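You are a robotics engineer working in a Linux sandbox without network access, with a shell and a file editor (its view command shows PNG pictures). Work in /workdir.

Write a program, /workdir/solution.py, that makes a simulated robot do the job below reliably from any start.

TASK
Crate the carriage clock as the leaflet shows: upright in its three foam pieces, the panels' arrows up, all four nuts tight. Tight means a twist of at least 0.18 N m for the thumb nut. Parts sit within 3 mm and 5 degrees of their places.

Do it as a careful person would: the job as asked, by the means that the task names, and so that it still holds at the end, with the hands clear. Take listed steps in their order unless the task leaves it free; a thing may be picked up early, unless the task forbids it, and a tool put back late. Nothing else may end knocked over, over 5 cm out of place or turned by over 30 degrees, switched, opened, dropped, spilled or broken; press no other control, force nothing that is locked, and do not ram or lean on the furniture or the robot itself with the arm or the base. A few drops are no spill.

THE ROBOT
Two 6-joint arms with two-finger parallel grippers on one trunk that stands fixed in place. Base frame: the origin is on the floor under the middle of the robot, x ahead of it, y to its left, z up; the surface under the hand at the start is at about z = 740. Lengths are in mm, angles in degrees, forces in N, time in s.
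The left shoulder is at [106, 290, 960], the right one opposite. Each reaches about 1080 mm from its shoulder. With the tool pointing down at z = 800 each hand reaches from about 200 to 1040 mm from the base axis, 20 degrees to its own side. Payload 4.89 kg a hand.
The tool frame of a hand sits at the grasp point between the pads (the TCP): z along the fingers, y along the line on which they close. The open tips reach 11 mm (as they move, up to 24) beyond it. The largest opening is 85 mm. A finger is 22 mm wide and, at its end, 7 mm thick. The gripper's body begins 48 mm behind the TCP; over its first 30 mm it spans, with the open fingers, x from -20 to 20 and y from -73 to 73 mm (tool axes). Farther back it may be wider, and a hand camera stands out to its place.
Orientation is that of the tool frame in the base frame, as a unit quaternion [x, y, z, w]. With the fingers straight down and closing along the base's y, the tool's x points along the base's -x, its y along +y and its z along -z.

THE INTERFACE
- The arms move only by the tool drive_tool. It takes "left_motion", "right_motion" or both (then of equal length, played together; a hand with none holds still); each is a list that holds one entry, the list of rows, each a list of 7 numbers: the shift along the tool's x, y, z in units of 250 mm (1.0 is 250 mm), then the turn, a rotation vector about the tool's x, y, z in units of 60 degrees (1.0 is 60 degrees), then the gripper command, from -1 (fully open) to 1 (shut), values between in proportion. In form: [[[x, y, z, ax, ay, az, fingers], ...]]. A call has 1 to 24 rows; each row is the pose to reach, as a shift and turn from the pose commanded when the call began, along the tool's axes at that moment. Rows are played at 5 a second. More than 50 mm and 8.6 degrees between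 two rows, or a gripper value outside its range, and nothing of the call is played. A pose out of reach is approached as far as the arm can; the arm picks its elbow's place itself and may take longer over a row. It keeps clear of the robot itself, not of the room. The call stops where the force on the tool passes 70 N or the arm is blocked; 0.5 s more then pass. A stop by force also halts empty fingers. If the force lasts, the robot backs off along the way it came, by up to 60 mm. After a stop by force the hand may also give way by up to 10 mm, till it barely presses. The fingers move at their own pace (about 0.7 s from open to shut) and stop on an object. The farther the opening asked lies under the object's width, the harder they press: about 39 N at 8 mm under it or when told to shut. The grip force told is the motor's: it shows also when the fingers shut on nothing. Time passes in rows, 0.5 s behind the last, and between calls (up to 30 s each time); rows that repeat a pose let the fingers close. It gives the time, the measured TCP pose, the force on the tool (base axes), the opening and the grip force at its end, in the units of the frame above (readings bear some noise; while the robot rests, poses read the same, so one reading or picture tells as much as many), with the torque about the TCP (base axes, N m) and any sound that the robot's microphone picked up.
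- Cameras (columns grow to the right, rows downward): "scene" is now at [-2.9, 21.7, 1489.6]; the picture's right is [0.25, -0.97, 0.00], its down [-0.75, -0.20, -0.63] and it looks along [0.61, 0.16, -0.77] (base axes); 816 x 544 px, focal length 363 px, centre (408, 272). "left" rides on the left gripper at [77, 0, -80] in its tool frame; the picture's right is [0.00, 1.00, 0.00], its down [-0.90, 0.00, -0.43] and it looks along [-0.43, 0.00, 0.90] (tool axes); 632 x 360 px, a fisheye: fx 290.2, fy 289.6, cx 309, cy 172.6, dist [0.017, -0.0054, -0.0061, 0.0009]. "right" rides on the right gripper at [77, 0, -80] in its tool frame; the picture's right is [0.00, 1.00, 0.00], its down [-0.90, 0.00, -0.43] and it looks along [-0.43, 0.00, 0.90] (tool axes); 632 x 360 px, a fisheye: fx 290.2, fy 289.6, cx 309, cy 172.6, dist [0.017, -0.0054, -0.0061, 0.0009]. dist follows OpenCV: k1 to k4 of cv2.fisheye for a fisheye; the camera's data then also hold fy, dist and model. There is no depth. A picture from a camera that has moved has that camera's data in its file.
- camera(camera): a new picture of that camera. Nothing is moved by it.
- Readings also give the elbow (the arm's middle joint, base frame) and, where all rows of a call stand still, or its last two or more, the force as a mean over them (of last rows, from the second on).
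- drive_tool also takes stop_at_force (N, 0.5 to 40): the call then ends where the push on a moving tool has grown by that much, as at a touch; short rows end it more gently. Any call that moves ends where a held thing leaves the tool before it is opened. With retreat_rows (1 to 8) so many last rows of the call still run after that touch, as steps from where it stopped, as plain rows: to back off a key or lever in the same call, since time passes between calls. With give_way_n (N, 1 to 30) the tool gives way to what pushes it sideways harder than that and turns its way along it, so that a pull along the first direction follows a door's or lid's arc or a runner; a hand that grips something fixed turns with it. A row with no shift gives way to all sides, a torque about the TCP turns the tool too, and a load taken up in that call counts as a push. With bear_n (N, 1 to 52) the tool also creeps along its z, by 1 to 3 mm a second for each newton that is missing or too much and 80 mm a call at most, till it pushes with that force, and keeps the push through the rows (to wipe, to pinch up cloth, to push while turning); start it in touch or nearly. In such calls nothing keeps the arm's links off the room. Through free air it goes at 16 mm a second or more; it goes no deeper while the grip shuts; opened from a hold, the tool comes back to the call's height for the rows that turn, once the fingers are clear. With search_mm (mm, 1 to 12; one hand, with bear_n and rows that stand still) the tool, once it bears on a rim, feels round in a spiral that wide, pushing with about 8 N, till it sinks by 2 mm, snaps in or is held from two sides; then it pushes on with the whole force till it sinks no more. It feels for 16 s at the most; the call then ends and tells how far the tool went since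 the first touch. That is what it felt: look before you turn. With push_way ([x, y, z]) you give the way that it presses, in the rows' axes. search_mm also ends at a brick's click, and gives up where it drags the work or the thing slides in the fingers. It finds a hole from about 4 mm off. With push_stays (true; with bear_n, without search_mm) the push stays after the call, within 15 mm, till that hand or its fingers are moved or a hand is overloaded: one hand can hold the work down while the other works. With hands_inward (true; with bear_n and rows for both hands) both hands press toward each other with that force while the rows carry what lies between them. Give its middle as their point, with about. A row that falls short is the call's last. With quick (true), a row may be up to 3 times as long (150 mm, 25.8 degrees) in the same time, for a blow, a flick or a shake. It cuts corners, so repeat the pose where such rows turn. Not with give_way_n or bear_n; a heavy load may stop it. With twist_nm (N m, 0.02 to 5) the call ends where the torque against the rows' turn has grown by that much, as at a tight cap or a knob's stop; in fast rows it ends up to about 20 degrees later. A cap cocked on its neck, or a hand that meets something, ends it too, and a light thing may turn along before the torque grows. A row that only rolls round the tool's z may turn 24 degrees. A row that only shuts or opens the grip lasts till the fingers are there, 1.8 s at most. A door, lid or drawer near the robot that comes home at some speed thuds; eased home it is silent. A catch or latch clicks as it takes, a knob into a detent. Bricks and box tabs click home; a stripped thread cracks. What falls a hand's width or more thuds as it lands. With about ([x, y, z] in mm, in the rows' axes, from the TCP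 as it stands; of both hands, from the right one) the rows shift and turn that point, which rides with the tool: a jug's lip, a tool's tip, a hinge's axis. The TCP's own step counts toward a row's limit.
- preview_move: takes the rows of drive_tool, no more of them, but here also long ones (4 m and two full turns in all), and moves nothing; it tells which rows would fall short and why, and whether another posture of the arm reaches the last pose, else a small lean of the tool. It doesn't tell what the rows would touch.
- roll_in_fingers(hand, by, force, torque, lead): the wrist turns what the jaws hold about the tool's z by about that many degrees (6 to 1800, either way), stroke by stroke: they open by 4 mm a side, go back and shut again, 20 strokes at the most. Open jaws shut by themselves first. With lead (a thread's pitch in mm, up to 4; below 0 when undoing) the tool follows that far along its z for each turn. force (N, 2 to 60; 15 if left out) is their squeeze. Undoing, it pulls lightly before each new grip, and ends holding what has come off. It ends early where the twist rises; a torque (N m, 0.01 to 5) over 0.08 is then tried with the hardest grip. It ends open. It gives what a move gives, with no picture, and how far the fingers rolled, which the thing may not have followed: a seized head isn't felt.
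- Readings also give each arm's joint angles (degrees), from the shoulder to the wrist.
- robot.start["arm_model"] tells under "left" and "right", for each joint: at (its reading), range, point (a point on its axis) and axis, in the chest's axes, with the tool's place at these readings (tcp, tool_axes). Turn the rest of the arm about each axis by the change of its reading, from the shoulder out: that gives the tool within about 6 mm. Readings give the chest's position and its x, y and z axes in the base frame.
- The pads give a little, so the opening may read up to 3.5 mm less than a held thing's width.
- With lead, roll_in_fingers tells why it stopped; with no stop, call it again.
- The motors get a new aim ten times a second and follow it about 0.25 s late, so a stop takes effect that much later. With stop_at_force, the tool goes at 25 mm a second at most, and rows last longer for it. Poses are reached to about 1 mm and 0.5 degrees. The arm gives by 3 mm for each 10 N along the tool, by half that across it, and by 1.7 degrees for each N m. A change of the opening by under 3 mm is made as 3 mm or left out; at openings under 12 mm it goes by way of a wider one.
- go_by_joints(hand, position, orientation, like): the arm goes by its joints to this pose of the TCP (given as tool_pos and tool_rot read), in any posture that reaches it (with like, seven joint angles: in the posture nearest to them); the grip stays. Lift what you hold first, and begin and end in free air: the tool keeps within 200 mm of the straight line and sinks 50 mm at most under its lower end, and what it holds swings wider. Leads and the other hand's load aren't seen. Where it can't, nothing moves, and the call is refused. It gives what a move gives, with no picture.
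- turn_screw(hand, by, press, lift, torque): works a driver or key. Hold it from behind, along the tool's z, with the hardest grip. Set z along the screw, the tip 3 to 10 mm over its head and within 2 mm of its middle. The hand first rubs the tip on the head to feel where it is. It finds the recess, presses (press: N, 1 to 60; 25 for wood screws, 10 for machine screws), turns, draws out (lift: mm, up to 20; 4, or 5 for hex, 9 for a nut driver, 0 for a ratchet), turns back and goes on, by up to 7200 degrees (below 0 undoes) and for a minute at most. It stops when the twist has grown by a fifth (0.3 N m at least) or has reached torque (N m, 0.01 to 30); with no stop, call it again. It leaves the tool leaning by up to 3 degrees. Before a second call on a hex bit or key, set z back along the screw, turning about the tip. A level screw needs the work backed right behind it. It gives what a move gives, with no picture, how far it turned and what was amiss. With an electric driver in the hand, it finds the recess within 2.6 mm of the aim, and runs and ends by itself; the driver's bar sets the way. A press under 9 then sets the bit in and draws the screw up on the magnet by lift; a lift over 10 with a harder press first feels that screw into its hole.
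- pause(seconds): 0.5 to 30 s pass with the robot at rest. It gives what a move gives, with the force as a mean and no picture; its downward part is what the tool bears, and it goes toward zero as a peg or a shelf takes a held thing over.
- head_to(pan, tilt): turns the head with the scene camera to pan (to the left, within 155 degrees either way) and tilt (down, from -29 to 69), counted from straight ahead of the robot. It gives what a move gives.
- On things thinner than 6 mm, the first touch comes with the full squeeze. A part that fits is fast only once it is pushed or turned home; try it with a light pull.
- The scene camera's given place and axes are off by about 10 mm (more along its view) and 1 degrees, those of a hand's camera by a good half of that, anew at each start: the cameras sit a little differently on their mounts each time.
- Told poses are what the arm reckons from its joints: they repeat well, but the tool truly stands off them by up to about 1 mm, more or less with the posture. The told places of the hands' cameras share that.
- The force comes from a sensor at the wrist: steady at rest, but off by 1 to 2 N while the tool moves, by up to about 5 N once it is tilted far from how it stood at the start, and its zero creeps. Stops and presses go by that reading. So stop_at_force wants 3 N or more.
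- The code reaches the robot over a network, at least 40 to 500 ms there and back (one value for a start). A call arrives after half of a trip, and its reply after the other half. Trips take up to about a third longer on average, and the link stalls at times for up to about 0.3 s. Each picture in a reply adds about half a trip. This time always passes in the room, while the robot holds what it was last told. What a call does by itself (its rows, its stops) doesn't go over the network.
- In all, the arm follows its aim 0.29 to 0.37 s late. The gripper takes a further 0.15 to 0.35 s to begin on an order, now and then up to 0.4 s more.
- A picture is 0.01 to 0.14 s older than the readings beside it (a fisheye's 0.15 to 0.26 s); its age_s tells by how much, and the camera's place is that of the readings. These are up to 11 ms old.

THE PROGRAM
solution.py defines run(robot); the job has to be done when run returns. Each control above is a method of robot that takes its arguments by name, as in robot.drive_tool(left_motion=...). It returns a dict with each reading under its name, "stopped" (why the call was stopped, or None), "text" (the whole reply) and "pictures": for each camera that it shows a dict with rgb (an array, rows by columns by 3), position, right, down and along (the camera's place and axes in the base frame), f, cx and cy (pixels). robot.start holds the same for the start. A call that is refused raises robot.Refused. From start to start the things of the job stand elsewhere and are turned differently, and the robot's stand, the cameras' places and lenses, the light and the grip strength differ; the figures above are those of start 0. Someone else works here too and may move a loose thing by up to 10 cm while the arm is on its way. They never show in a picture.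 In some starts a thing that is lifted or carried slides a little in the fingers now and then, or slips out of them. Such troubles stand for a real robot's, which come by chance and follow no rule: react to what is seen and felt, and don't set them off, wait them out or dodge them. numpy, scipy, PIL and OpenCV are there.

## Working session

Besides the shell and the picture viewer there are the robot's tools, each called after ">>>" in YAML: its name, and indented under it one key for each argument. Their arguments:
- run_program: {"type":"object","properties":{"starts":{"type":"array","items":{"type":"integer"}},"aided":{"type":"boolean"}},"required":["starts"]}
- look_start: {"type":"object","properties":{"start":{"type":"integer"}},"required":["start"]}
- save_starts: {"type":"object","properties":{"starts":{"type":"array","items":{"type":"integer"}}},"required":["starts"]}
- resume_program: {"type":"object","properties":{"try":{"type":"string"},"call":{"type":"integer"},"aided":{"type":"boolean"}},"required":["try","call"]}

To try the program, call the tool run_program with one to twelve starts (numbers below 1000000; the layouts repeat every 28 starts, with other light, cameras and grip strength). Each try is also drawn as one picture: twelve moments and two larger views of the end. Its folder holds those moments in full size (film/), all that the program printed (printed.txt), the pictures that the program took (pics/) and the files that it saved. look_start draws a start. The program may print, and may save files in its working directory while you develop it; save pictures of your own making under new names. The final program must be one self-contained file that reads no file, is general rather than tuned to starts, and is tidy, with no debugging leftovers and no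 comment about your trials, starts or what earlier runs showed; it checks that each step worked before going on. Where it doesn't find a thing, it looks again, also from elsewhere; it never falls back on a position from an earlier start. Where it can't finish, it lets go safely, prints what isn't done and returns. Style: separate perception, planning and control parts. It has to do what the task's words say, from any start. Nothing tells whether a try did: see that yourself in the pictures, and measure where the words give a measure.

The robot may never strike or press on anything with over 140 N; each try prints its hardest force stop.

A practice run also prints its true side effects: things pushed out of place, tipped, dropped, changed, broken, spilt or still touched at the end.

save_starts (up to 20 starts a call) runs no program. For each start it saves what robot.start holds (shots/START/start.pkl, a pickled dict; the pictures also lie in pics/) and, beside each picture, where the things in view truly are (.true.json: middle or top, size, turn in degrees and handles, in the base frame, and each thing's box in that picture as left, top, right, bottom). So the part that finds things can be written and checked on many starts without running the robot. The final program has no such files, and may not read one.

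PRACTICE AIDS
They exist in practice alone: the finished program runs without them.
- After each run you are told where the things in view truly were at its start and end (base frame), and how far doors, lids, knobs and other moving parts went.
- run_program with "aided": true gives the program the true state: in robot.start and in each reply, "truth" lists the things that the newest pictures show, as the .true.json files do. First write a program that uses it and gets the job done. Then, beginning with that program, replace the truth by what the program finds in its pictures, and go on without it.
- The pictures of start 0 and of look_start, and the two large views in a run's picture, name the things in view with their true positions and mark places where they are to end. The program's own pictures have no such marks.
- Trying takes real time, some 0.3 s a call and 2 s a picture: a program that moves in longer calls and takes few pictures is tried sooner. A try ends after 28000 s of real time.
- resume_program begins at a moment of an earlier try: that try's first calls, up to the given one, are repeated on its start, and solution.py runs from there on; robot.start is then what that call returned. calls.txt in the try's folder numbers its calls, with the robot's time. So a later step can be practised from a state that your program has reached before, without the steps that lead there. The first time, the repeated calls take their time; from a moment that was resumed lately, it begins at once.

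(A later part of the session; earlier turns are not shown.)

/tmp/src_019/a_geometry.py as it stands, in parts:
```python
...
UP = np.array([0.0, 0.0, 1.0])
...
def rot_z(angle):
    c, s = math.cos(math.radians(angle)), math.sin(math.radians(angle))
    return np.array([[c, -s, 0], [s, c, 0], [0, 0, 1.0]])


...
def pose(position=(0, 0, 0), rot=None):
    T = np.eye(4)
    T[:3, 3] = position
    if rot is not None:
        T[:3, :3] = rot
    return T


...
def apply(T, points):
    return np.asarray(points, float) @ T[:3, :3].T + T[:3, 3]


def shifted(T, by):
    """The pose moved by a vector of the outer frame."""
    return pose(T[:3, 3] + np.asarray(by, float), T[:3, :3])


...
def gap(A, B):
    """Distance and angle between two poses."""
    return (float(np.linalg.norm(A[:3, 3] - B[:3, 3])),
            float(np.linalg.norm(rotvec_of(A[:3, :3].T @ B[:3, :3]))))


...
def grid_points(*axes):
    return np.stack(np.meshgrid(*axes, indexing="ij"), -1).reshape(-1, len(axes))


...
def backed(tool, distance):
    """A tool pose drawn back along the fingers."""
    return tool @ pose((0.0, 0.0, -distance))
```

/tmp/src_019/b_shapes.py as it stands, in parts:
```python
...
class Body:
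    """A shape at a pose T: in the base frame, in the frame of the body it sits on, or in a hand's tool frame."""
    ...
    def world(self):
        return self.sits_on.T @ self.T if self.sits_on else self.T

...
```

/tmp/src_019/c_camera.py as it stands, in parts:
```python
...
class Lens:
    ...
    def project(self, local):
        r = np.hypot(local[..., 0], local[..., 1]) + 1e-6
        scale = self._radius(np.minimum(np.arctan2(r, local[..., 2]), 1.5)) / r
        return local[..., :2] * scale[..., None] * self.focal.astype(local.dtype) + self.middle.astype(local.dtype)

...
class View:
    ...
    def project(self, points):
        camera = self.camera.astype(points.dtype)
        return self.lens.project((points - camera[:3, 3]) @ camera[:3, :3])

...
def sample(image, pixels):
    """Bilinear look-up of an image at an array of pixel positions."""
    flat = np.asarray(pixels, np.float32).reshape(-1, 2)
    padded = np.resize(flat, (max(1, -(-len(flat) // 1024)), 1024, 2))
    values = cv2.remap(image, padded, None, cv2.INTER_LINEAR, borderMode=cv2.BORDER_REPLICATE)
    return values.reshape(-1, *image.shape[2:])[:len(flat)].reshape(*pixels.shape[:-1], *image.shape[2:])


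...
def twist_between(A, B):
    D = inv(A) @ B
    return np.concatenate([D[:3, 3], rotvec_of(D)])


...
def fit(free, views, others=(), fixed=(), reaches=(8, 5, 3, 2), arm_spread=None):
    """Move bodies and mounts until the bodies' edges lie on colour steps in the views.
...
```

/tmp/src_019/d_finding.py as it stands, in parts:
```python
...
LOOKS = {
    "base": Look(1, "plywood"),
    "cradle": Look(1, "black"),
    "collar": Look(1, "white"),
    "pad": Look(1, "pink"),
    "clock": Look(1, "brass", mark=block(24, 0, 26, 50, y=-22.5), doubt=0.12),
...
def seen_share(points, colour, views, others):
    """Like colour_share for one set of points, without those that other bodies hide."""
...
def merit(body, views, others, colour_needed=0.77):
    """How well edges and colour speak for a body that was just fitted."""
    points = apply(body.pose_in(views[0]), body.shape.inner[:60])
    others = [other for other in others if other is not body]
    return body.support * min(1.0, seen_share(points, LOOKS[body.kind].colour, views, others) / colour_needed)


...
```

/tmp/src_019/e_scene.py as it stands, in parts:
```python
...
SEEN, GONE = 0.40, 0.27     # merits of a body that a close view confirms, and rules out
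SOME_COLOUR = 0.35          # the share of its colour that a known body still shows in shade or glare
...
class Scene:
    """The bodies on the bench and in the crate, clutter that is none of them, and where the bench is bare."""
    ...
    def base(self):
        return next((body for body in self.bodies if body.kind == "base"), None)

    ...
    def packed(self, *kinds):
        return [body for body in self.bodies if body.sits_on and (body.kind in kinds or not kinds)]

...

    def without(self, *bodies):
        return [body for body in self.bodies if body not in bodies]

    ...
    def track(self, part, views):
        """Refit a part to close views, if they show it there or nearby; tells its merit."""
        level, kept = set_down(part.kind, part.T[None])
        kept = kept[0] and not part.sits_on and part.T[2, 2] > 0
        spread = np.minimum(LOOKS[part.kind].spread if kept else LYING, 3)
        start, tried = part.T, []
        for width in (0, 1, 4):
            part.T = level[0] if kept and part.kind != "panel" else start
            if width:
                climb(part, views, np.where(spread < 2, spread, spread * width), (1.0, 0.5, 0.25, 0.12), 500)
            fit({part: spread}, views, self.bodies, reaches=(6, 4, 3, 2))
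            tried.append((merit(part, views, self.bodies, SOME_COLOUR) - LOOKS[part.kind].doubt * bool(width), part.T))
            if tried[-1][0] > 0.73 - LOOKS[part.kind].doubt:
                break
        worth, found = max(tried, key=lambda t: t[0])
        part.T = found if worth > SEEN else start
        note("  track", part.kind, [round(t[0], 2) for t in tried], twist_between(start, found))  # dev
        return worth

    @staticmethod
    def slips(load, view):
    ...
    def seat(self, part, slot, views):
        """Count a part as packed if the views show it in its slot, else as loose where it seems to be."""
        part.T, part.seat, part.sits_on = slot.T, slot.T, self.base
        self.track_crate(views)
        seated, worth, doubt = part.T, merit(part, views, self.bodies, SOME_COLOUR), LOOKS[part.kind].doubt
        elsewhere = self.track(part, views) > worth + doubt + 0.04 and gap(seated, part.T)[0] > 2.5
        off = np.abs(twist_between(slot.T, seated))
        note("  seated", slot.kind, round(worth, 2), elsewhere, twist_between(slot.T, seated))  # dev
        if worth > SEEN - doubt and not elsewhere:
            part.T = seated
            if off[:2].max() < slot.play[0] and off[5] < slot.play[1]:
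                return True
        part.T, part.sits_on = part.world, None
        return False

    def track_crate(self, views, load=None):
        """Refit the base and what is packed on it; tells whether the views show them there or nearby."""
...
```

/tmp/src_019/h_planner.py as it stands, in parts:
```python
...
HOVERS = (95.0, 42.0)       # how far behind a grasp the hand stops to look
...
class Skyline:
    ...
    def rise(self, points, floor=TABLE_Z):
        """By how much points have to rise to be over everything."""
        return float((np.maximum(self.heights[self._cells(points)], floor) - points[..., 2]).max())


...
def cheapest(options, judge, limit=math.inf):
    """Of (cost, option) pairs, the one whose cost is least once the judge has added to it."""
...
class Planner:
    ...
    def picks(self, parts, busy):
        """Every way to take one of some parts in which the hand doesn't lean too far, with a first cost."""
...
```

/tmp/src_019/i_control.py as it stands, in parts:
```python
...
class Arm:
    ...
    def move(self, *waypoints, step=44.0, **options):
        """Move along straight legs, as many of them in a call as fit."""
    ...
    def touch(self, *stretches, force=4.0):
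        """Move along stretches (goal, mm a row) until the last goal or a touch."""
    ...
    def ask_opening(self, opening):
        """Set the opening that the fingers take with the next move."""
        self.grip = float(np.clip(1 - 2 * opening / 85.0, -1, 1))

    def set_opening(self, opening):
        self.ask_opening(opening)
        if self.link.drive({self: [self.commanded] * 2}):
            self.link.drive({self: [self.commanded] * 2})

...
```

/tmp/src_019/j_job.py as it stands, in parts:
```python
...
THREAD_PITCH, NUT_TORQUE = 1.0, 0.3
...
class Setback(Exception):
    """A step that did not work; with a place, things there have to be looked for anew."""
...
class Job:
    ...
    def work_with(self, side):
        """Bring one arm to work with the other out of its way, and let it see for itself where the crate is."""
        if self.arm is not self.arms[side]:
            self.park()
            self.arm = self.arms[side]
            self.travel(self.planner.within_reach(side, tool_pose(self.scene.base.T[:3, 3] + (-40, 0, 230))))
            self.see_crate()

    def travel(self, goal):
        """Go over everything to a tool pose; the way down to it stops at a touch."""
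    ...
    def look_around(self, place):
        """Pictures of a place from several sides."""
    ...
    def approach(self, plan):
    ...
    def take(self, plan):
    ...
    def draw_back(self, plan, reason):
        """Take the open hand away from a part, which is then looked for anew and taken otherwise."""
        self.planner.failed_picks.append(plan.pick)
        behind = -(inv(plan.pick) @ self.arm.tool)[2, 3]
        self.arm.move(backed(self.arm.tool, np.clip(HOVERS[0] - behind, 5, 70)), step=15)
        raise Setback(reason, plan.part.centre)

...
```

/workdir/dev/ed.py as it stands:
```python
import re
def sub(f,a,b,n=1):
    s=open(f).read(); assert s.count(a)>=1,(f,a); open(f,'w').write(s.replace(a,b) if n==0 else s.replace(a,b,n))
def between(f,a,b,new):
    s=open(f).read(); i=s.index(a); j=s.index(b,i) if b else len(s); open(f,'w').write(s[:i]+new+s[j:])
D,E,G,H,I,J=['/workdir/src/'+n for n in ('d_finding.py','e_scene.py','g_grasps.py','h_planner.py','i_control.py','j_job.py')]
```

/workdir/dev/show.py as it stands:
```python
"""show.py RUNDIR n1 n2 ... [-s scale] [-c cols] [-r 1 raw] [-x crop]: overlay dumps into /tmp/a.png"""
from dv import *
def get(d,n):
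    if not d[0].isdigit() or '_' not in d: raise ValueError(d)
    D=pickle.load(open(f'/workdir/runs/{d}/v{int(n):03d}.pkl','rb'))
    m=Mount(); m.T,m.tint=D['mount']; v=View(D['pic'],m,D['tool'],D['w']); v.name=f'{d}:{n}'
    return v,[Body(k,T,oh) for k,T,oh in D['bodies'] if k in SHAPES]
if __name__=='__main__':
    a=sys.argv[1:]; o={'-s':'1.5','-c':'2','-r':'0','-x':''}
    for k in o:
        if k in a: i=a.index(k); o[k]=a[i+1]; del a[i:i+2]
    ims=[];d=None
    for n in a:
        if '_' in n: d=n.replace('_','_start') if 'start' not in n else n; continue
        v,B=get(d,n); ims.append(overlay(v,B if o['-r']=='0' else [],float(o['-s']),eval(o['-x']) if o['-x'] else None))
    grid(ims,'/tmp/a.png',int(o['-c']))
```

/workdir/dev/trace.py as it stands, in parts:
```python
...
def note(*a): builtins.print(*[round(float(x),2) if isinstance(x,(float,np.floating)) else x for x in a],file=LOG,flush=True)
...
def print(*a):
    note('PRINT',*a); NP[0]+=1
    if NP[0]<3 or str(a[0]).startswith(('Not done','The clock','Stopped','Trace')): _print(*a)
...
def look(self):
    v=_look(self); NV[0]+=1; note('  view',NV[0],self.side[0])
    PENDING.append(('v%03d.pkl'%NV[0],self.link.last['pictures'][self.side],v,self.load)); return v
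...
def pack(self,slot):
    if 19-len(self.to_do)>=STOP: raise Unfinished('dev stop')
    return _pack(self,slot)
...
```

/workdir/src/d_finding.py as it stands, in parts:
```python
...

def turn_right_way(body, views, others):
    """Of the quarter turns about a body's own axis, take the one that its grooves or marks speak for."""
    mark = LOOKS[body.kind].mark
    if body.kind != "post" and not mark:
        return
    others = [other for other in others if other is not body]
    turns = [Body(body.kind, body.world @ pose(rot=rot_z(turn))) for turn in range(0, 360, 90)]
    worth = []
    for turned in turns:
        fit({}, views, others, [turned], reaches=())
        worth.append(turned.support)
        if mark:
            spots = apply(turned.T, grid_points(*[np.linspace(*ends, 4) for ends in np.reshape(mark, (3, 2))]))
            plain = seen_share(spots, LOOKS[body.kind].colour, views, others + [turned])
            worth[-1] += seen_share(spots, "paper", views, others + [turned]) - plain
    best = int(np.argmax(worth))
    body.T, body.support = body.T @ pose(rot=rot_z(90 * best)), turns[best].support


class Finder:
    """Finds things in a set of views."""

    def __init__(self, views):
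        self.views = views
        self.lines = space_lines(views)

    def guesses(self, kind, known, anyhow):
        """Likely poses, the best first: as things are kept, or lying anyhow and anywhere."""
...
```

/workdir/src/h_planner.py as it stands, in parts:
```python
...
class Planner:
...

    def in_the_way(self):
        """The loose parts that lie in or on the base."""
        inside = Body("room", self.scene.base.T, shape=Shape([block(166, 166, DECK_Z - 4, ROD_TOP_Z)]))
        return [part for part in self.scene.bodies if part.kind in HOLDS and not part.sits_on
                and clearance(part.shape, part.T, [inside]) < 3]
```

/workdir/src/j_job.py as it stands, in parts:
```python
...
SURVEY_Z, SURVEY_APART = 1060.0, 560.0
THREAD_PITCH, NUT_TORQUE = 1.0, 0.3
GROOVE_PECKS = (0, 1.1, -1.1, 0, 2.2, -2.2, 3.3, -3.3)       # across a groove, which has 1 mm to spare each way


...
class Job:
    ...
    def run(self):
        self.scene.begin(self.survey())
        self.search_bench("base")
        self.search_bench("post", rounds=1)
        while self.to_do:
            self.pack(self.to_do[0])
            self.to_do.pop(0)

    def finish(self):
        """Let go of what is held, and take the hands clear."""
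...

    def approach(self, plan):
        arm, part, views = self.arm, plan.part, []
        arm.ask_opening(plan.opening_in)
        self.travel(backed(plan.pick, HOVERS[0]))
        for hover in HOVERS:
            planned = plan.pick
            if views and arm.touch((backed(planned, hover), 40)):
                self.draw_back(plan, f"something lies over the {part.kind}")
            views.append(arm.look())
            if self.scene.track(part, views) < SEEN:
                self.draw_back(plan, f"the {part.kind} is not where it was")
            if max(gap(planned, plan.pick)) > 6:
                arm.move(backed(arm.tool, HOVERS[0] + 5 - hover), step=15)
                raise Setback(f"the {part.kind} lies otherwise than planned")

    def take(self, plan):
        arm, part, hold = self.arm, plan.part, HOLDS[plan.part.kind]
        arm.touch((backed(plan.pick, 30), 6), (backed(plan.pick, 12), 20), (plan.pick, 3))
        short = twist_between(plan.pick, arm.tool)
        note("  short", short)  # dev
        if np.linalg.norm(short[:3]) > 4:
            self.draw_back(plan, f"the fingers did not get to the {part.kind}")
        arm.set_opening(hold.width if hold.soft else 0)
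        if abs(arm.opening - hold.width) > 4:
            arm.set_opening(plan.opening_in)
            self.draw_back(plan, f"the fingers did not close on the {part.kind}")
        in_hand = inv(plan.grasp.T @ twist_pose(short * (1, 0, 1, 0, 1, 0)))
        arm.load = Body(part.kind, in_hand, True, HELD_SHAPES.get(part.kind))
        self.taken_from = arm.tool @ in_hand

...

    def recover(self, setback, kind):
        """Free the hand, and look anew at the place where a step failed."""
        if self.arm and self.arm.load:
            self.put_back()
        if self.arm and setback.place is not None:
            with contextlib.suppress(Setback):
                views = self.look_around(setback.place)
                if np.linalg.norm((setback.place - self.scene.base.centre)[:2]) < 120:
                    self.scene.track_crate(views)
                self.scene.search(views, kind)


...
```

```bash
cd /workdir; grep -il "crack" runs/019_start*/log.txt; grep -ho "'sound[^}]*}" runs/019_start*/log.txt | sort | uniq -c | head; grep -c thud runs/019_start*/log.txt | tr '\n' ' '; sed -n 1,30p dev/trace.py; cat > /tmp/e5.py <<'EOF'
from ed import *
between(D, "def turn_right_way(", "class Finder:", '''def groove_contrast(post, views):
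    """How much a standing post's upper end differs, where its two grooves should be, from the wood beside them."""
    top = post.shape.bounds[1, 2] * np.sign(post.T[2, 2])
    spots = apply(post.T, [[(12, aside, top) for aside in (0, -8, 8)], [(aside, 12, top) for aside in (0, -8, 8)]])
    tints = np.array([sample(view.tints, view.project(spots)) for view in views])
    return np.abs(tints[:, :, :1] - tints[:, :, 1:]).sum(-1).min(-1).sum(-1).mean()


def turn_right_way(body, views, others, handicap=0.0):
    """Of the quarter turns about a body's own axis, take the one that its grooves or marks speak for."""
    mark = LOOKS[body.kind].mark
    if body.kind != "post" and not mark:
        return
    others = [other for other in others if other is not body]
    turns = [Body(body.kind, body.world @ pose(rot=rot_z(turn))) for turn in range(0, 360, 90)]
    worth = []
    for turned in turns:
        fit({}, views, others, [turned], reaches=())
        worth.append(turned.support - handicap * bool(worth))
        if mark:
            spots = apply(turned.T, grid_points(*[np.linspace(*ends, 4) for ends in np.reshape(mark, (3, 2))]))
            plain = seen_share(spots, LOOKS[body.kind].colour, views, others + [turned])
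            worth[-1] += seen_share(spots, "paper", views, others + [turned]) - plain
        elif abs(turned.T[2, 2]) > 0.9:
            worth[-1] += 0.05 * groove_contrast(turned, views)
    best = int(np.argmax(worth))
    body.T, body.support = body.T @ pose(rot=rot_z(90 * best)), turns[best].support


''')
sub(E, """        part.T = found if worth > SEEN else start
        note("  track",""", """        part.T = found if worth > SEEN else start
        if worth > SEEN and part.kind == "post" and abs(part.world[2, 2]) > 0.9:
            turn_right_way(part, views, self.bodies, 0.04 if part.sits_on else 0.0)
        note("  track",""")
sub(E, 'twist_between(start, found))  # dev\n        return worth\n\n    @staticmethod', 'twist_between(start, part.T))  # dev\n        return worth\n\n    @staticmethod')
sub(E, "        elsewhere = self.track(part, views) > worth + doubt + 0.04 and gap(seated, part.T)[0] > 2.5\n",
"""        elsewhere = self.track(part, views) > worth + doubt + 0.04 and gap(seated, part.T)[0] > 2.5
        elsewhere |= gap(seated, part.T)[1] > 45
""")
sub(E, "    def without(self, *bodies):", '''    def twist(self, part):
        """By how much a packed part is turned on its seat."""
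        return gap(part.seat, part.T)[1]

    def without(self, *bodies):''')
sub(H, "    def in_the_way(self):", '''    def by_the_edge(self, post, busy):
        """The best way to take hold of a post beside the panels in its grooves; None if there is none."""
        options = []
        for (cost, plan), aside in itertools.product(self.picks([post], busy), (-17, 17)):
            if plan.grasp.plain and abs(plan.grasp.lean) <= 30:
                T = shifted(plan.grasp.T, aside * np.cross(plan.grasp.T[:3, 1], UP))
                options.append((cost, replace(plan, grasp=replace(plan.grasp, T=T))))
        return cheapest(options, self.judge_pick)[1]

    def in_the_way(self):''')
between(J, "    def approach(self, plan):", "    def take(self, plan):", '''    def approach(self, plan):
        arm, part = self.arm, plan.part
        arm.ask_opening(plan.opening_in)
        self.travel(backed(plan.pick, HOVERS[0]))
        for hover in HOVERS:
            planned = plan.pick
            if hover < HOVERS[0] and arm.touch((backed(planned, hover), 40)):
                self.draw_back(plan, f"something lies over the {part.kind}")
            if self.scene.track(part, [arm.look()]) < SEEN:
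                self.draw_back(plan, f"the {part.kind} is not where it was")
            if max(gap(planned, plan.pick)) > 6:
                arm.move(backed(arm.tool, HOVERS[0] + 5 - hover), step=15)
                raise Setback(f"the {part.kind} lies otherwise than planned")

''')
sub(J, """        while self.to_do:
            self.pack(self.to_do[0])
""", """        while self.to_do:
            if self.to_do[0].kind == "top":
                self.square_posts()
            self.pack(self.to_do[0])
""")
sub(J, "    def recover(self, setback, kind):", '''    def square_posts(self):
        """Turn back the posts that the panels have twisted on their rods."""
        for _ in range(5):
            with contextlib.suppress(Setback):
                self.scene.track_crate(self.look_around(self.scene.base.T[:3, 3]))
                post = max(self.scene.packed("post"), key=self.scene.twist)
                note("  twists", np.array([twist_between(p.seat, p.T)[5] for p in self.scene.packed("post")]))  # dev
                plan = self.scene.twist(post) > MOST_TWIST and self.planner.by_the_edge(post, self.arm.side)
                if not plan:
                    return
                self.work_with(plan.side)
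                self.approach(plan)
                self.take(plan)
                post.T, self.arm.load = post.seat, None
                self.arm.move(plan.pick)
                self.arm.set_opening(plan.opening_in)
                self.arm.rise(70)

    def recover(self, setback, kind):''')
sub(J, "THREAD_PITCH, NUT_TORQUE = 1.0, 0.3\n", "THREAD_PITCH, NUT_TORQUE = 1.0, 0.3\nMOST_TWIST = 3.3        # of a post on its rod\n")
EOF
dev/py /tmp/e5.py
cat > dev/tappr.py <<'EOF'
# last view alone vs. what the two views gave
from show import *
from e_scene import *
import glob,re,sys
np.set_printoptions(precision=2,suppress=True,linewidth=200)
import e_scene; e_scene.note=lambda *a:None
for d in sorted(glob.glob(f'/workdir/runs/{sys.argv[1]}_start*'))[int(sys.argv[2])::2]:
    name=d.split('/')[-1]; last=None
    for line in open(d+'/log.txt'):
        if line.startswith('== plan'): mode=line.split()[2:5]; seq=[]; tilt=line.split('tilt')[1].split()[0]
        if line.startswith('  view'): last=int(line.split()[1])
        if line.startswith('  load'): seq=[0,0,0]
        if line.startswith('  track '):
            seq.append(last)
            if len(seq)!=2: continue
            kind=line.split()[1]
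            v,B=get(name,last); _,B0=get(name,seq[0])
            pick=lambda B: min([b for b in B if b.kind==kind and not b.on_hand],key=lambda b:np.linalg.norm(b.centre-apply(v.tool,(0,0,55))))
            two=pick(B).T; part=pick(B0); sc=Scene(); sc.bodies=B0
            w=sc.track(part,[v])
            print(name[4:],last,kind,mode[2],tilt,'merit %.2f'%w,line.split('[')[1].split(']')[0][:4],'diff %.2f %.2f'%gap(two,part.T),flush=True)
EOF
(dev/py dev/tappr.py 019 0 > /tmp/a0.txt & dev/py dev/tappr.py 019 1 > /tmp/a1.txt; wait); cat /tmp/a0.txt /tmp/a1.txt > /tmp/a.txt; wc -l /tmp/a.txt; sort -k7 -n /tmp/a.txt | head -16; echo; sort -k10 -nr /tmp/a.txt | head -8; echo;  sort -k11 -nr /tmp/a.txt | head -20
```

```text
runs/019_start56/log.txt:0 runs/019_start57/log.txt:0 runs/019_start58/log.txt:0 runs/019_start59/log.txt:0 runs/019_start60/log.txt:0 runs/019_start61/log.txt:0 runs/019_start63/log.txt:0 runs/019_start64/log.txt:0 runs/019_start65/log.txt:0 runs/019_start66/log.txt:0 runs/019_start69/log.txt:0 runs/019_start70/log.txt:0 import pickle, time, traceback, builtins
np.set_printoptions(suppress=True,precision=2,linewidth=170)
LOG=open('log.txt','w'); T0=time.time(); JOB=[None]; NC=[0]; NV=[0]; PENDING=[]
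def note(*a): builtins.print(*[round(float(x),2) if isinstance(x,(float,np.floating)) else x for x in a],file=LOG,flush=True)
def snapshot(job):
    s=job.scene
    return dict(bodies=[(b.kind,b.T,bool(b.sits_on)) for b in s.bodies],clutter=s.clutter,bare=s.bare,mounts={h:(a.mount.T,a.mount.tint) for h,a in job.arms.items()},
        grips={h:a.grip for h,a in job.arms.items()},arm=job.arm and job.arm.side,to_do=len(job.to_do),surveys=job.surveys,call=NC[0],start=job.start0)
def flush_views():
    job=JOB[0]
    for name,pic,v,load in PENDING:
        pickle.dump(dict(pic=pic,tool=v.tool,w=v.opening,mount=(v.mount.T,v.mount.tint),bodies=[(b.kind,b.world,False) for b in job.scene.bodies]+([(load.kind,load.T,True)] if load else [])),open(name,'wb'))
    PENDING.clear()
_call=Link.call; CMD={}; GOAL={}; _print=builtins.print; NP=[0]
def print(*a):
    note('PRINT',*a); NP[0]+=1
    if NP[0]<3 or str(a[0]).startswith(('Not done','The clock','Stopped','Trace')): _print(*a)
def L(x): return '['+' '.join('%.1f'%v for v in x)+']'
def call(self,name,**kw):
    flush_views()
    for h,a in JOB[0].arms.items(): CMD.setdefault(h,a.tool)
    r=_call(self,name,**kw); NC[0]+=1
    if name!='camera':
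        h='left' if 'left_motion' in kw or kw.get('hand')=='left' else 'right'; err=''
        for g,a in JOB[0].arms.items():
            if g+'_motion' in kw and not r['stopped'] and 'bear_n' not in kw:
                row=np.array(kw[g+'_motion'][0][-1]); CMD[g]=CMD[g]@pose(row[:3]*250,spin(row[3:6]*60))
                if g==h and g in GOAL: err='e%s c%s a%.1f'%(L((a.tool-GOAL[g])[:3,3]),L((a.tool-CMD[g])[:3,3]),gap(a.tool,GOAL[g])[1])
            elif g==h: CMD[g]=a.tool
        opts=' '.join('%s=%s'%(k.replace('stop_at_force','saf'),v) for k,v in kw.items() if 'motion' not in k and k not in('hand','push_way'))
258 /tmp/a.txt
start70 32 cradle slot 0 merit 0.07 0.46 diff 0.02 0.01
start56 27 cradle slot 0 merit 0.10 0.45 diff 0.04 0.01
start57 100 pad slot 0 merit 0.14 0.43 diff 0.06 0.05
start57 143 nut slot 0 merit 0.34 np.f diff 0.58 0.28
start59 137 panel slot 5 merit 0.39 0.37 diff 0.00 0.00
start64 171 panel slot 1 merit 0.42 0.6, diff 1.15 0.60
start64 198 panel slot 5 merit 0.54 0.53 diff 9.41 0.25
start60 68 post bench 56 merit 0.55 0.68 diff 1.13 0.57
start63 173 panel slot 0 merit 0.57 0.66 diff 0.31 0.51
start63 186 panel slot 1 merit 0.57 0.68 diff 0.64 0.26
start66 73 post slot 0 merit 0.58 0.6, diff 0.11 90.09
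start56 83 panel slot 0 merit 0.60 0.68 diff 0.74 0.24
start63 70 post bench 90 merit 0.60 0.65 diff 0.44 0.22
start66 199 panel slot 4 merit 0.60 0.6, diff 1.17 0.44
start56 96 panel slot 1 merit 0.61 0.66 diff 0.16 0.64
start64 33 clock slot 0 merit 0.62 0.64 diff 0.26 0.47

start64 198 panel slot 5 merit 0.54 0.53 diff 9.41 0.25
start63 201 panel slot 2 merit 0.69 0.6, diff 4.93 2.34
start59 124 panel slot 5 merit 0.70 0.8 diff 2.94 1.30
start59 69 post bench 90 merit 0.68 0.66 diff 1.98 0.86
start64 69 post bench 81 merit 0.64 0.56 diff 1.84 0.48
start56 89 panel slot 0 merit 0.81 0.87 diff 1.53 0.59
start66 199 panel slot 4 merit 0.60 0.6, diff 1.17 0.44
start64 171 panel slot 1 merit 0.42 0.6, diff 1.15 0.60

start64 73 post slot 0 merit 0.80 0.79 diff 0.14 90.15
start58 77 post slot 0 merit 0.82 0.78 diff 0.37 90.14
start66 73 post slot 0 merit 0.58 0.6, diff 0.11 90.09
start59 62 post slot 0 merit 0.81 0.78 diff 0.09 89.88
start63 75 post slot 0 merit 0.82 0.81 diff 0.11 89.84
start63 201 panel slot 2 merit 0.69 0.6, diff 4.93 2.34
start59 124 panel slot 5 merit 0.70 0.8 diff 2.94 1.30
start66 147 panel slot 1 merit 0.68 0.67 diff 0.37 1.25
start66 134 panel slot 1 merit 0.65 0.69 diff 1.12 1.22
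start59 69 post bench 90 merit 0.68 0.66 diff 1.98 0.86
start66 186 panel slot 2 merit 0.68 0.65 diff 1.03 0.80
start66 101 panel slot 0 merit 0.66 0.75 diff 0.28 0.74
start66 212 panel slot 5 merit 0.63 0.66 diff 0.16 0.70
start60 33 clock slot 0 merit 0.69 0.68 diff 0.32 0.64
start56 96 panel slot 1 merit 0.61 0.66 diff 0.16 0.64
start64 86 panel slot 0 merit 0.68 0.66 diff 0.50 0.63
start64 171 panel slot 1 merit 0.42 0.6, diff 1.15 0.60
start56 89 panel slot 0 merit 0.81 0.87 diff 1.53 0.59
start60 68 post bench 56 merit 0.55 0.68 diff 1.13 0.57
start58 72 post bench 90 merit 0.88 0.9 diff 0.10 0.56
```

```bash
cd /workdir; cat > /tmp/e6.py <<'EOF'
from ed import *
sub(J, "        arm, part = self.arm, plan.part\n        arm.ask_opening(plan.opening_in)", "        arm, part, views = self.arm, plan.part, []\n        arm.ask_opening(plan.opening_in)")
sub(J, "            if hover < HOVERS[0] and arm.touch(", "            if views and arm.touch(")
sub(J, "            if self.scene.track(part, [arm.look()]) < SEEN:\n", "            views.append(arm.look())\n            if self.scene.track(part, views) < SEEN or self.scene.rules_out(part, views[-1]):\n")
sub(E, "    @staticmethod\n    def slips(", '''    def rules_out(self, part, view):
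        fit({}, [view], self.bodies, [part], reaches=())
        return merit(part, [view], self.bodies, SOME_COLOUR) < GONE

    @staticmethod
    def slips(''')
EOF
dev/py /tmp/e6.py; dev/py dev/show.py 019_57 142 143 019_60 97 98 019_56 94 101 -s 1.4 -c 2
```

```text
(no output)
```

View /tmp/a.png

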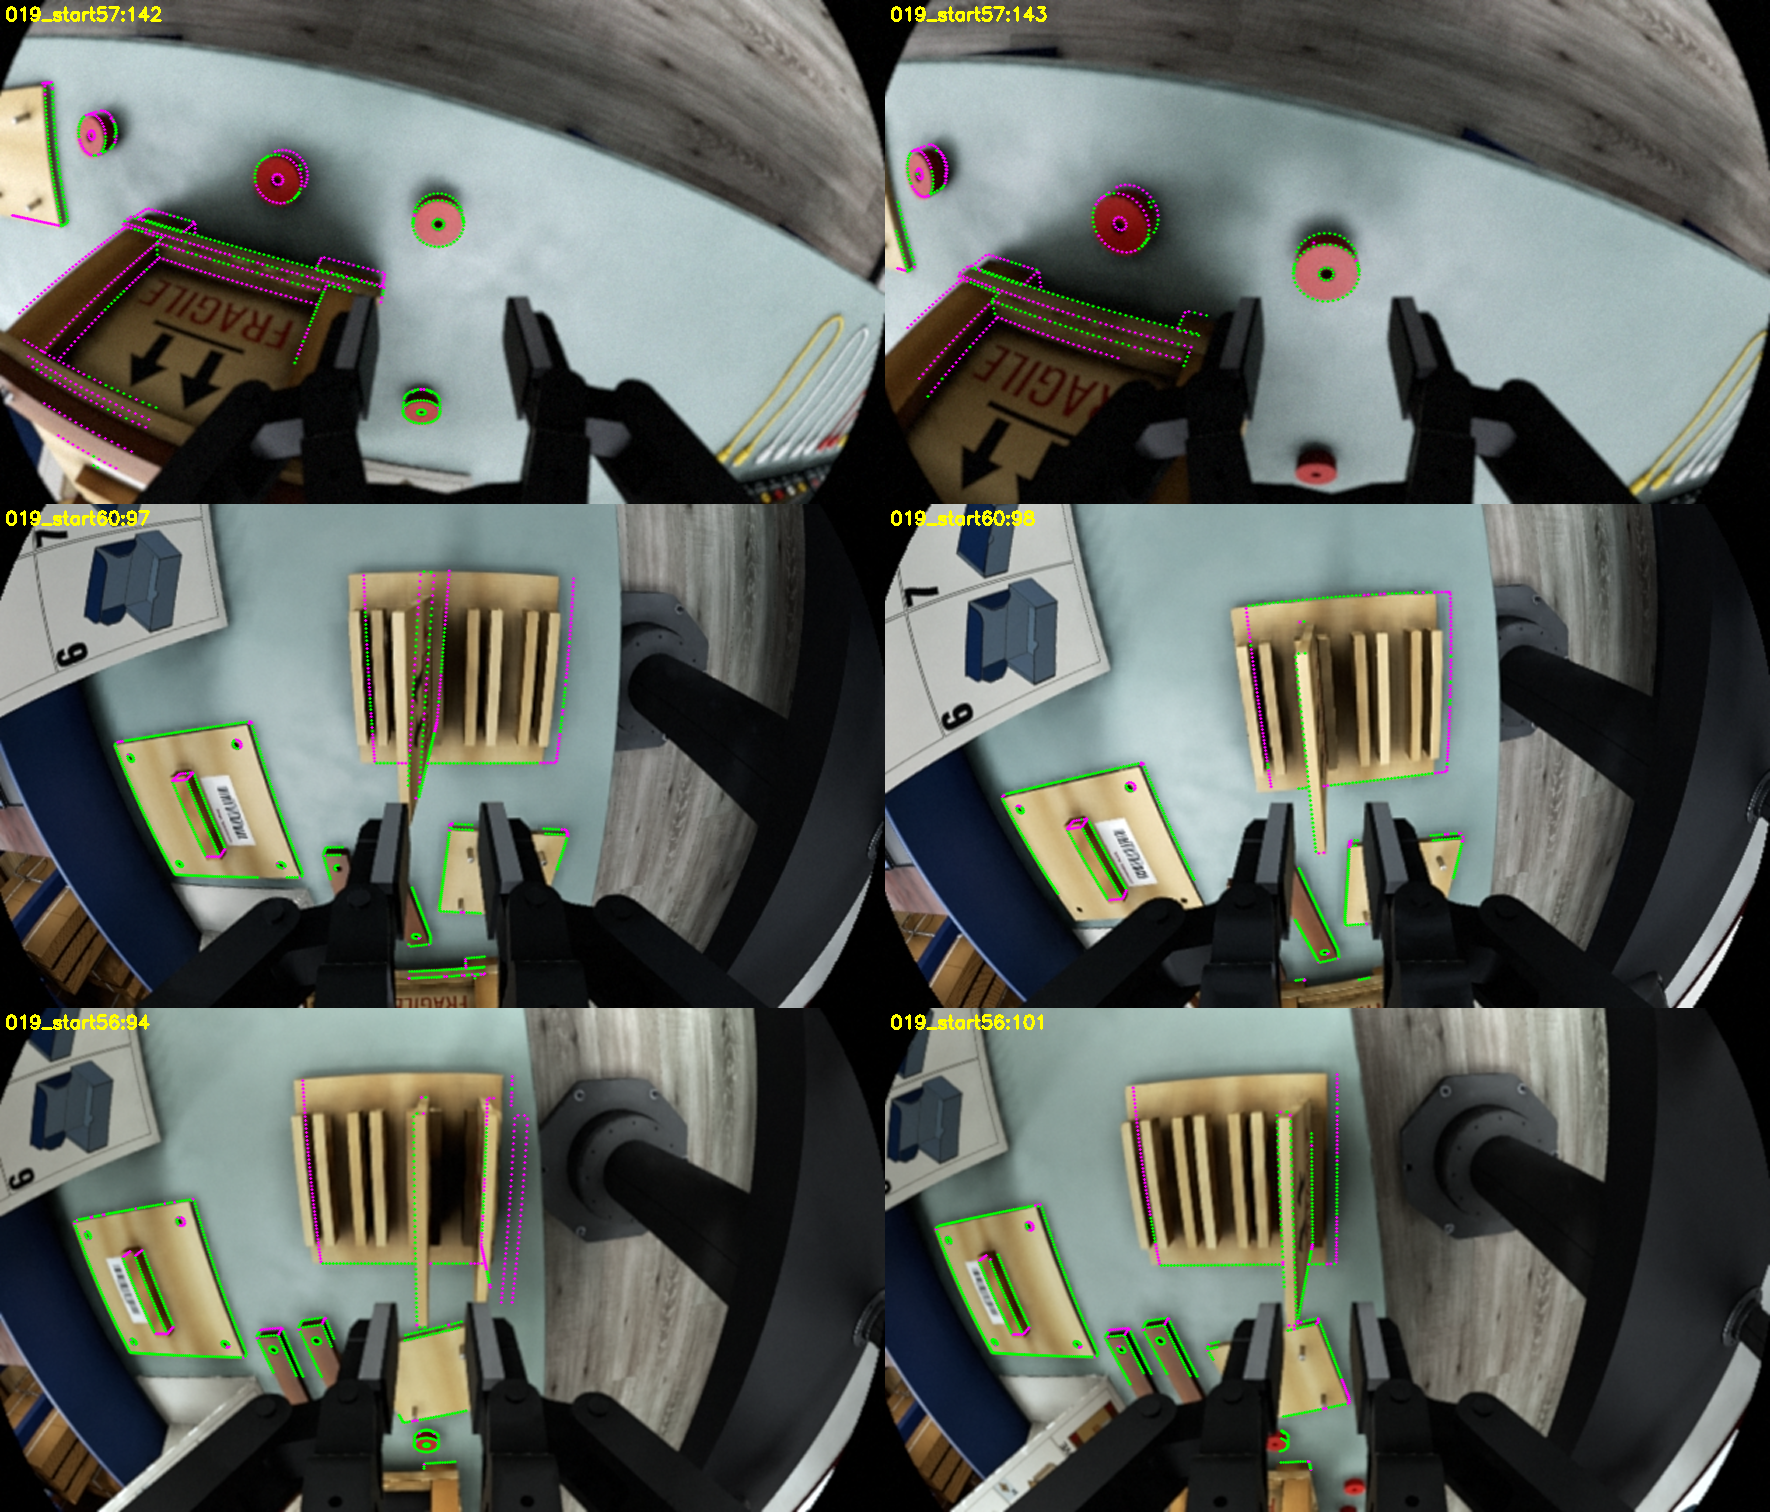

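```bash
cd /workdir; for s in 56 60; do echo "--- $s"; W=200 dev/lg 019 $s "===== 7" | sed 's/ c\[[^]]*\]//' | awk '/== plan panel/{p=1} /load panel/{if(p)print; p=0} p' | grep -v "  view" | cut -c1-150 | head -34; done; grep -h "track nut" runs/019_start*/log.txt | sed 's/np.float64//g; s/[()]//g' | awk '{print $3}' | tr -d '[],' | sort -n | head -12 | tr '\n' ' '
```

```text
--- 56
== plan panel left slot [ 542 -229  801] tilt 0 lean 0 heading 82 open 14 22 cost 10.99
   #209 drive r  1 t 538.1 [503.6 154.2 946.0] F[0.1 -0.1 -0.7] w 48.1 0.1   e[0.0 -0.1 -0.4] a0.2
   #210 drive r  12 t 541.6 [449.1 -312.3 1019.1] F[0.5 -0.2 -0.8] w 48.1 0.0   e[2.0 -0.6 -0.2] a0.5
   #211 drive r  11 t 544.8 [398.6 -699.8 1079.0] F[0.0 0.2 -0.3] w 48.1 0.0   e[-1.4 0.2 -1.0] a0.5
   #212 drive l  15 t 548.8 [535.7 218.6 969.2] F[-0.2 0.3 0.8] w 48.5 0.1   e[-0.7 0.0 -0.7] a0.5
  crate [0.72] 1019 [ 0.12 -0.24  0.14 -0.01  0.   -0.08]
   #214 drive l  14 t 553.5 [543.7 -229.4 958.3] F[0.3 0.0 0.4] w 14.4 0.1   e[1.3 0.0 2.0] a0.6
  track panel [0.74] [ 0.24 -0.1  -0.16  0.21 -0.03 -0.35]
   #216 drive l saf=4.0 2 t 557.2 [543.1 -229.7 902.7] F[0.0 0.0 0.8] w 14.4 0.1   e[-0.0 -0.2 -0.4] a0.2
  track panel [0.68 0.65 0.51] [ 0.61  0.05 -0.13  0.02 -0.19  0.02]
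   #218 drive l saf=4.0 7 t 561.0 [543.1 -229.2 861.0] F[-0.1 -0.1 0.8] w 14.4 0.0   e[0.0 0.2 0.0] a0.4
  short [-0.19 -0.01 -0.01 -0.22 -0.22  0.27]
   #219 drive l  2 t 562.8 [543.1 -229.2 861.0] F[-0.1 -0.3 0.9] w 5.9 42.3   e[0.0 0.0 0.0] a0.5
   #220 drive l saf=4.0 5 t 568.7 [542.7 -229.3 985.3] F[-0.4 0.1 -0.4] w 5.9 42.5   e[-0.4 -0.1 0.2] a0.0
  load panel [0.67 0.68 0.68 0.66] [-0.5  -0.11 -0.48  0.03  0.08  0.3 ]
== plan panel left slot [ 509 -240  800] tilt 0 lean 0 heading 81 open 22 22 cost 8.12
   #236 drive l  20 t 614.9 [511.1 -241.0 955.6] F[-0.3 0.2 0.2] w 21.8 0.1   e[1.8 -1.1 -0.4] a0.4
  track panel [0.87] [ 0.58 -0.13 -0.15  0.27  0.19 -0.06]
   #238 drive l saf=4.0 2 t 618.5 [510.7 -237.9 902.9] F[-0.1 0.0 0.6] w 21.8 0.1   e[0.5 1.2 0.1] a0.2
  track panel [0.87] [-1.13  0.01 -0.04  0.03  0.66  0.02]
   #240 drive l saf=4.0 8 t 622.1 [509.1 -239.7 861.3] F[-0.5 -0.4 1.2] w 21.8 0.0   e[-0.9 -0.6 0.5] a0.3
  short [ 0.7   0.83 -0.51 -0.29  0.09  0.03]
   #241 drive l  2 t 624.1 [508.6 -239.7 861.6] F[-2.1 -0.3 1.8] w 5.9 42.4   e[-0.5 0.0 0.3] a0.3
   #242 drive l saf=4.0 4 t 629.9 [508.3 -240.3 980.8] F[-0.4 -0.1 -0.1] w 5.9 42.3   e[-0.3 -0.6 -0.3] a0.3
  load panel [0.57 0.62 0.62 0.61] [-0.38 -0.35 -1.17  0.11 -0.06 -0.05]
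== plan panel left slot [ 463 -217  801] tilt 0 lean 0 heading 82 open 22 22 cost 10.71
   #258 drive l  16 t 677.0 [463.6 -217.3 954.5] F[0.0 0.2 0.6] w 21.8 0.0   e[0.9 0.0 -1.5] a0.4
  track panel [0.51 0.63 0.49] [ 0.49 -6.88 -0.15 -0.33 -0.39 -0.25]
   #260 drive l  4 t 679.5 [463.5 -217.2 959.4] F[-0.5 -0.4 0.2] w 21.8 0.1   e[-0.1 0.1 -0.1] a0.1
SETBACK fetch the panel lies otherwise than planned
PRINT panel: the panel lies otherwise than planned
== plan panel left slot [ 470 -218  800] tilt 1 lean 0 heading 81 open 22 22 cost 10.99
   #261 drive l  1 t 684.1 [468.7 -219.0 959.6] F[-0.5 0.1 0.7] w 21.8 0.0   e[0.6 0.1 0.2] a0.2
   #262 drive l saf=5 1 t 685.2 [468.3 -219.2 955.9] F[-0.2 0.0 0.8] w 21.8 0.1   e[0.2 -0.1 0.0] a0.1
--- 60
== plan panel left slot [ 443 -222  800] tilt 0 lean 0 heading 84 open 22 22 cost 9.87
   #207 drive r  1 t 557.8 [502.9 133.9 945.9] F[-0.1 0.8 -0.5] w 48.3 0.2   e[0.0 -0.1 -0.2] a0.0
   #208 drive r  12 t 561.3 [446.5 -320.6 1019.3] F[-0.1 0.5 0.0] w 48.3 0.1   e[-0.3 0.3 0.2] a0.3
   #209 drive r  11 t 564.5 [398.5 -699.7 1080.9] F[0.1 0.7 -0.1] w 48.3 0.1   e[-1.5 0.3 0.9] a0.4
   #210 drive l  15 t 568.5 [531.2 203.4 970.6] F[-0.6 -0.3 0.5] w 48.3 0.0   e[0.7 -0.2 0.6] a0.3
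  crate [0.72] 1039 [ 0.11 -0.05 -0.22  0.01 -0.06 -0.03]
   #212 drive l  15 t 573.1 [443.9 -221.9 955.4] F[-0.4 -0.7 0.4] w 22.5 0.0   e[-0.4 0.1 -0.4] a0.5
  track panel [0.83] [-0.44 -0.02 -0.39  0.13  0.05 -0.21]
   #214 drive l saf=4.0 2 t 576.8 [444.0 -220.8 902.2] F[0.3 -0.6 0.8] w 22.5 0.0   e[0.5 1.0 -0.2] a0.3
  track panel [0.74] [-0.42  0.12 -0.34 -0.14 -0.12  0.03]
   #216 drive l saf=4.0 8 t 580.5 [444.0 -221.3 860.6] F[-0.4 -0.8 1.0] w 22.5 0.1   e[0.2 -0.1 0.5] a0.3
  short [ 0.1  -0.22 -0.53 -0.08 -0.17  0.27]
   #217 drive l  2 t 582.5 [444.0 -221.3 860.6] F[-0.4 -0.8 1.2] w 6.0 37.5   e[0.0 0.0 0.0] a0.0
   #218 drive l saf=4.0 4 t 588.2 [443.8 -221.0 980.2] F[-0.6 -0.7 0.1] w 6.0 37.4   e[-0.2 0.3 -0.1] a0.0
  load panel [0.59 0.61 0.62 0.57] [-0.09 -0.12 -0.77  0.06 -0.1  -0.05]
== plan panel left slot [ 482 -225  800] tilt 0 lean 0 heading 84 open 22 22 cost 7.15
   #236 drive l  6 t 635.0 [569.6 206.1 946.5] F[0.0 -0.9 0.6] w 21.9 0.1   e[0.1 0.8 0.2] a0.1
   #237 drive l  14 t 638.7 [522.9 -27.2 950.9] F[0.1 -0.6 0.0] w 21.9 0.1   e[-0.6 -0.6 -0.6] a0.4
   #238 drive l  13 t 642.3 [484.8 -225.3 958.1] F[0.3 -0.1 0.5] w 21.9 0.0   e[0.8 0.4 2.1] a0.5
  track panel [0.8] [-0.8   0.15  0.06 -0.18  0.01 -0.48]
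   #240 drive l saf=4.0 2 t 646.0 [484.3 -225.5 902.8] F[0.2 -0.5 0.8] w 21.9 0.2   e[-0.1 -0.4 -0.2] a0.4
  track panel [0.76] [-0.03  0.05 -0.36  0.08 -0.01  0.24]
   #242 drive l saf=4.0 9 t 650.0 [484.1 -224.3 861.1] F[0.1 -0.9 1.0] w 21.9 0.1   e[0.3 0.8 0.4] a0.2
  short [-0.78 -0.17 -0.45  0.18  0.05 -0.07]
   #243 drive l  2 t 651.9 [484.1 -224.3 861.3] F[-0.1 -0.4 0.7] w 6.0 37.4   e[0.0 0.0 0.2] a0.5
   #244 drive l saf=4.0 4 t 657.7 [484.0 -224.7 979.6] F[-0.5 -0.9 -0.3] w 6.0 37.6   e[-0.1 -0.4 -0.5] a0.1
  load panel [0.64 0.63 0.63 0.55] [-0.4  -0.12 -0.    0.   -0.   -0.  ]
== plan panel right slot [ 572 -239  800] tilt 2 lean 0 heading 84 open 22 22 cost 9.07
   #259 drive l  14 t 702.1 [401.0 699.7 1081.0] F[0.0 -0.7 0.9] w 21.9 0.1   e[1.0 -0.3 1.0] a0.3
   #260 drive r  12 t 706.3 [468.2 -230.4 1024.4] F[0.2 0.1 -0.3] w 48.3 0.1   e[0.8 -0.9 1.2] a0.2
   #261 drive r  12 t 709.7 [529.9 203.9 970.3] F[-0.3 -0.1 0.3] w 48.3 0.1   e[-0.9 0.4 0.4] a0.1
  crate [0.75] 1060 [-0.37 -0.02 -0.09  0.06 -0.04  0.11]
   #263 drive r  15 t 715.2 [571.5 -217.8 955.7] F[-0.1 0.8 0.1] w 22.5 0.1   e[1.2 0.9 0.2] a0.4
  track panel [0.84] [ 1.75 -0.18 -0.13  0.22  0.05 -0.28]
0.15 0.5 0.58 0.65 0.69 0.69 0.7 0.7 0.7 0.71 0.71 0.72 
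```

```bash
cd /workdir; W=200 dev/lg 019 60 "#244" | sed 's/ c\[[^]]*\]//' | cut -c1-150 | head -48; dev/py dev/show.py 019_60 76 83 85 90 91 93 -s 1.4 -c 2
```

```text
   #244 drive l saf=4.0 4 t 657.7 [484.0 -224.7 979.6] F[-0.5 -0.9 -0.3] w 6.0 37.6   e[-0.1 -0.4 -0.5] a0.1
  view 86 l
  load panel [0.64 0.63 0.63 0.55] [-0.4  -0.12 -0.    0.   -0.   -0.  ]
   #246 drive l  20 t 663.4 [571.3 271.4 1049.5] F[-0.1 -0.5 -0.1] w 6.0 37.6   e[2.5 -0.2 0.5] a0.4
  view 87 l
  load panel [0.62 0.62 0.62 0.62] [-0.11  0.1   0.1  -0.05 -0.05 -0.11]
  crate [0.76] 1186 [ 0.27  0.41 -0.3  -0.05 -0.03  0.13]
  off 2.86 [ -2.39  -0.34 -47.78]
   #248 drive l saf=5 3 t 667.2 [569.2 270.0 1002.2] F[-0.2 -0.3 0.2] w 6.0 37.5   e[0.3 -1.1 0.5] a0.3
  view 88 l
  load panel [0.46 0.61 0.64 0.64] [ 0.19 -0.07  4.55  0.05  0.06  0.08]
  crate [0.76] 1194 [-0.04  0.33 -0.19 -0.05 -0.08 -0.24]
  off 1.85 [0.52 1.31 4.12]
   #250 drive l saf=4.0 5 t 669.9 [558.8 271.3 1004.5] F[0.3 -0.5 0.1] w 6.0 37.3   e[-0.2 0.0 -0.3] a0.1
   #251 drive l saf=3.5 19 t 674.7 [558.9 271.2 995.1] F[0.1 -0.4 0.2] w 6.0 37.3   e[-0.1 -0.1 -0.7] a0.1
  peck -0.68
   #252 drive l saf=7 3 t 676.3 [560.5 271.7 993.9] F[0.1 -0.7 -0.3] w 6.0 37.4   e[-0.7 0.4 -0.2] a0.2
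   #253 drive l saf=3.5 16 t 680.4 [561.5 271.5 987.1] F[-0.2 -0.3 0.2] w 6.0 37.5   e[0.3 0.2 -0.0] a0.2
  peck -0.01
   #254 drive l saf=6 7 t 682.8 [569.8 271.7 983.5] F[-0.6 -0.2 0.4] w 6.0 37.1   e[0.0 0.3 0.2] a0.5
   #255 drive l saf=6 20 t 690.2 [570.8 271.7 886.5] F[0.2 -0.5 0.4] w 6.0 38.0 r20 (left hand): TOUCH  
  height 1.18
   #256 drive l  2 t 692.0 [570.7 271.7 886.6] F[0.0 -0.5 0.8] w 21.9 0.0   e[-0.1 0.0 0.1] a0.0
   #257 drive l  11 t 695.2 [570.5 271.9 946.2] F[-0.1 -0.8 0.3] w 21.9 0.1   e[-0.2 0.2 -0.4] a0.0
  view 89 l
  crate [0.78] 1313 [-0.5   0.55 -0.1  -0.1  -0.07 -0.11]
  track panel [0.87] [ 1.03 -0.02 -0.81 -0.01 -0.33 -0.02]
  seated panel 0.85 False [ 0.55 -0.01 -0.    0.    0.    0.42]
===== 9 panel call 258 t 695.2 real 1321
== plan panel right slot [ 572 -239  800] tilt 2 lean 0 heading 84 open 22 22 cost 9.07
   #259 drive l  14 t 702.1 [401.0 699.7 1081.0] F[0.0 -0.7 0.9] w 21.9 0.1   e[1.0 -0.3 1.0] a0.3
   #260 drive r  12 t 706.3 [468.2 -230.4 1024.4] F[0.2 0.1 -0.3] w 48.3 0.1   e[0.8 -0.9 1.2] a0.2
   #261 drive r  12 t 709.7 [529.9 203.9 970.3] F[-0.3 -0.1 0.3] w 48.3 0.1   e[-0.9 0.4 0.4] a0.1
  view 90 r
  crate [0.75] 1060 [-0.37 -0.02 -0.09  0.06 -0.04  0.11]
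   #263 drive r  15 t 715.2 [571.5 -217.8 955.7] F[-0.1 0.8 0.1] w 22.5 0.1   e[1.2 0.9 0.2] a0.4
  view 91 r
  track panel [0.84] [ 1.75 -0.18 -0.13  0.22  0.05 -0.28]
   #265 drive r saf=4.0 2 t 719.0 [572.5 -218.5 902.6] F[-0.1 0.7 0.7] w 22.5 0.0   e[-0.4 -1.1 0.2] a0.3
  view 92 r
  track panel [0.82] [ 0.74 -0.16 -0.55 -0.07 -0.06 -0.02]
   #267 drive r saf=4.0 8 t 722.7 [573.5 -215.9 859.2] F[0.2 0.5 0.2] w 22.5 0.0   e[-0.6 1.2 -0.7] a0.4
  short [-1.18  0.72  0.66 -0.39 -0.03 -0.11]
   #268 drive r  2 t 724.6 [573.6 -215.9 859.5] F[-0.3 0.7 0.6] w 6.0 37.0   e[0.1 0.0 0.3] a0.0
   #269 drive r saf=4.0 4 t 730.4 [573.4 -216.6 979.3] F[0.0 0.8 -0.9] w 6.0 38.0   e[-0.2 -0.7 0.2] a0.0
  view 93 r
  load panel [0.63 0.71 0.71 0.63] [ 0.36 -0.19 -1.47  0.04 -0.    0.02]
   #271 drive r  20 t 736.0 [572.4 136.3 1046.2] F[0.2 0.0 -0.5] w 6.0 36.6   e[1.6 -0.3 -0.2] a0.6
```

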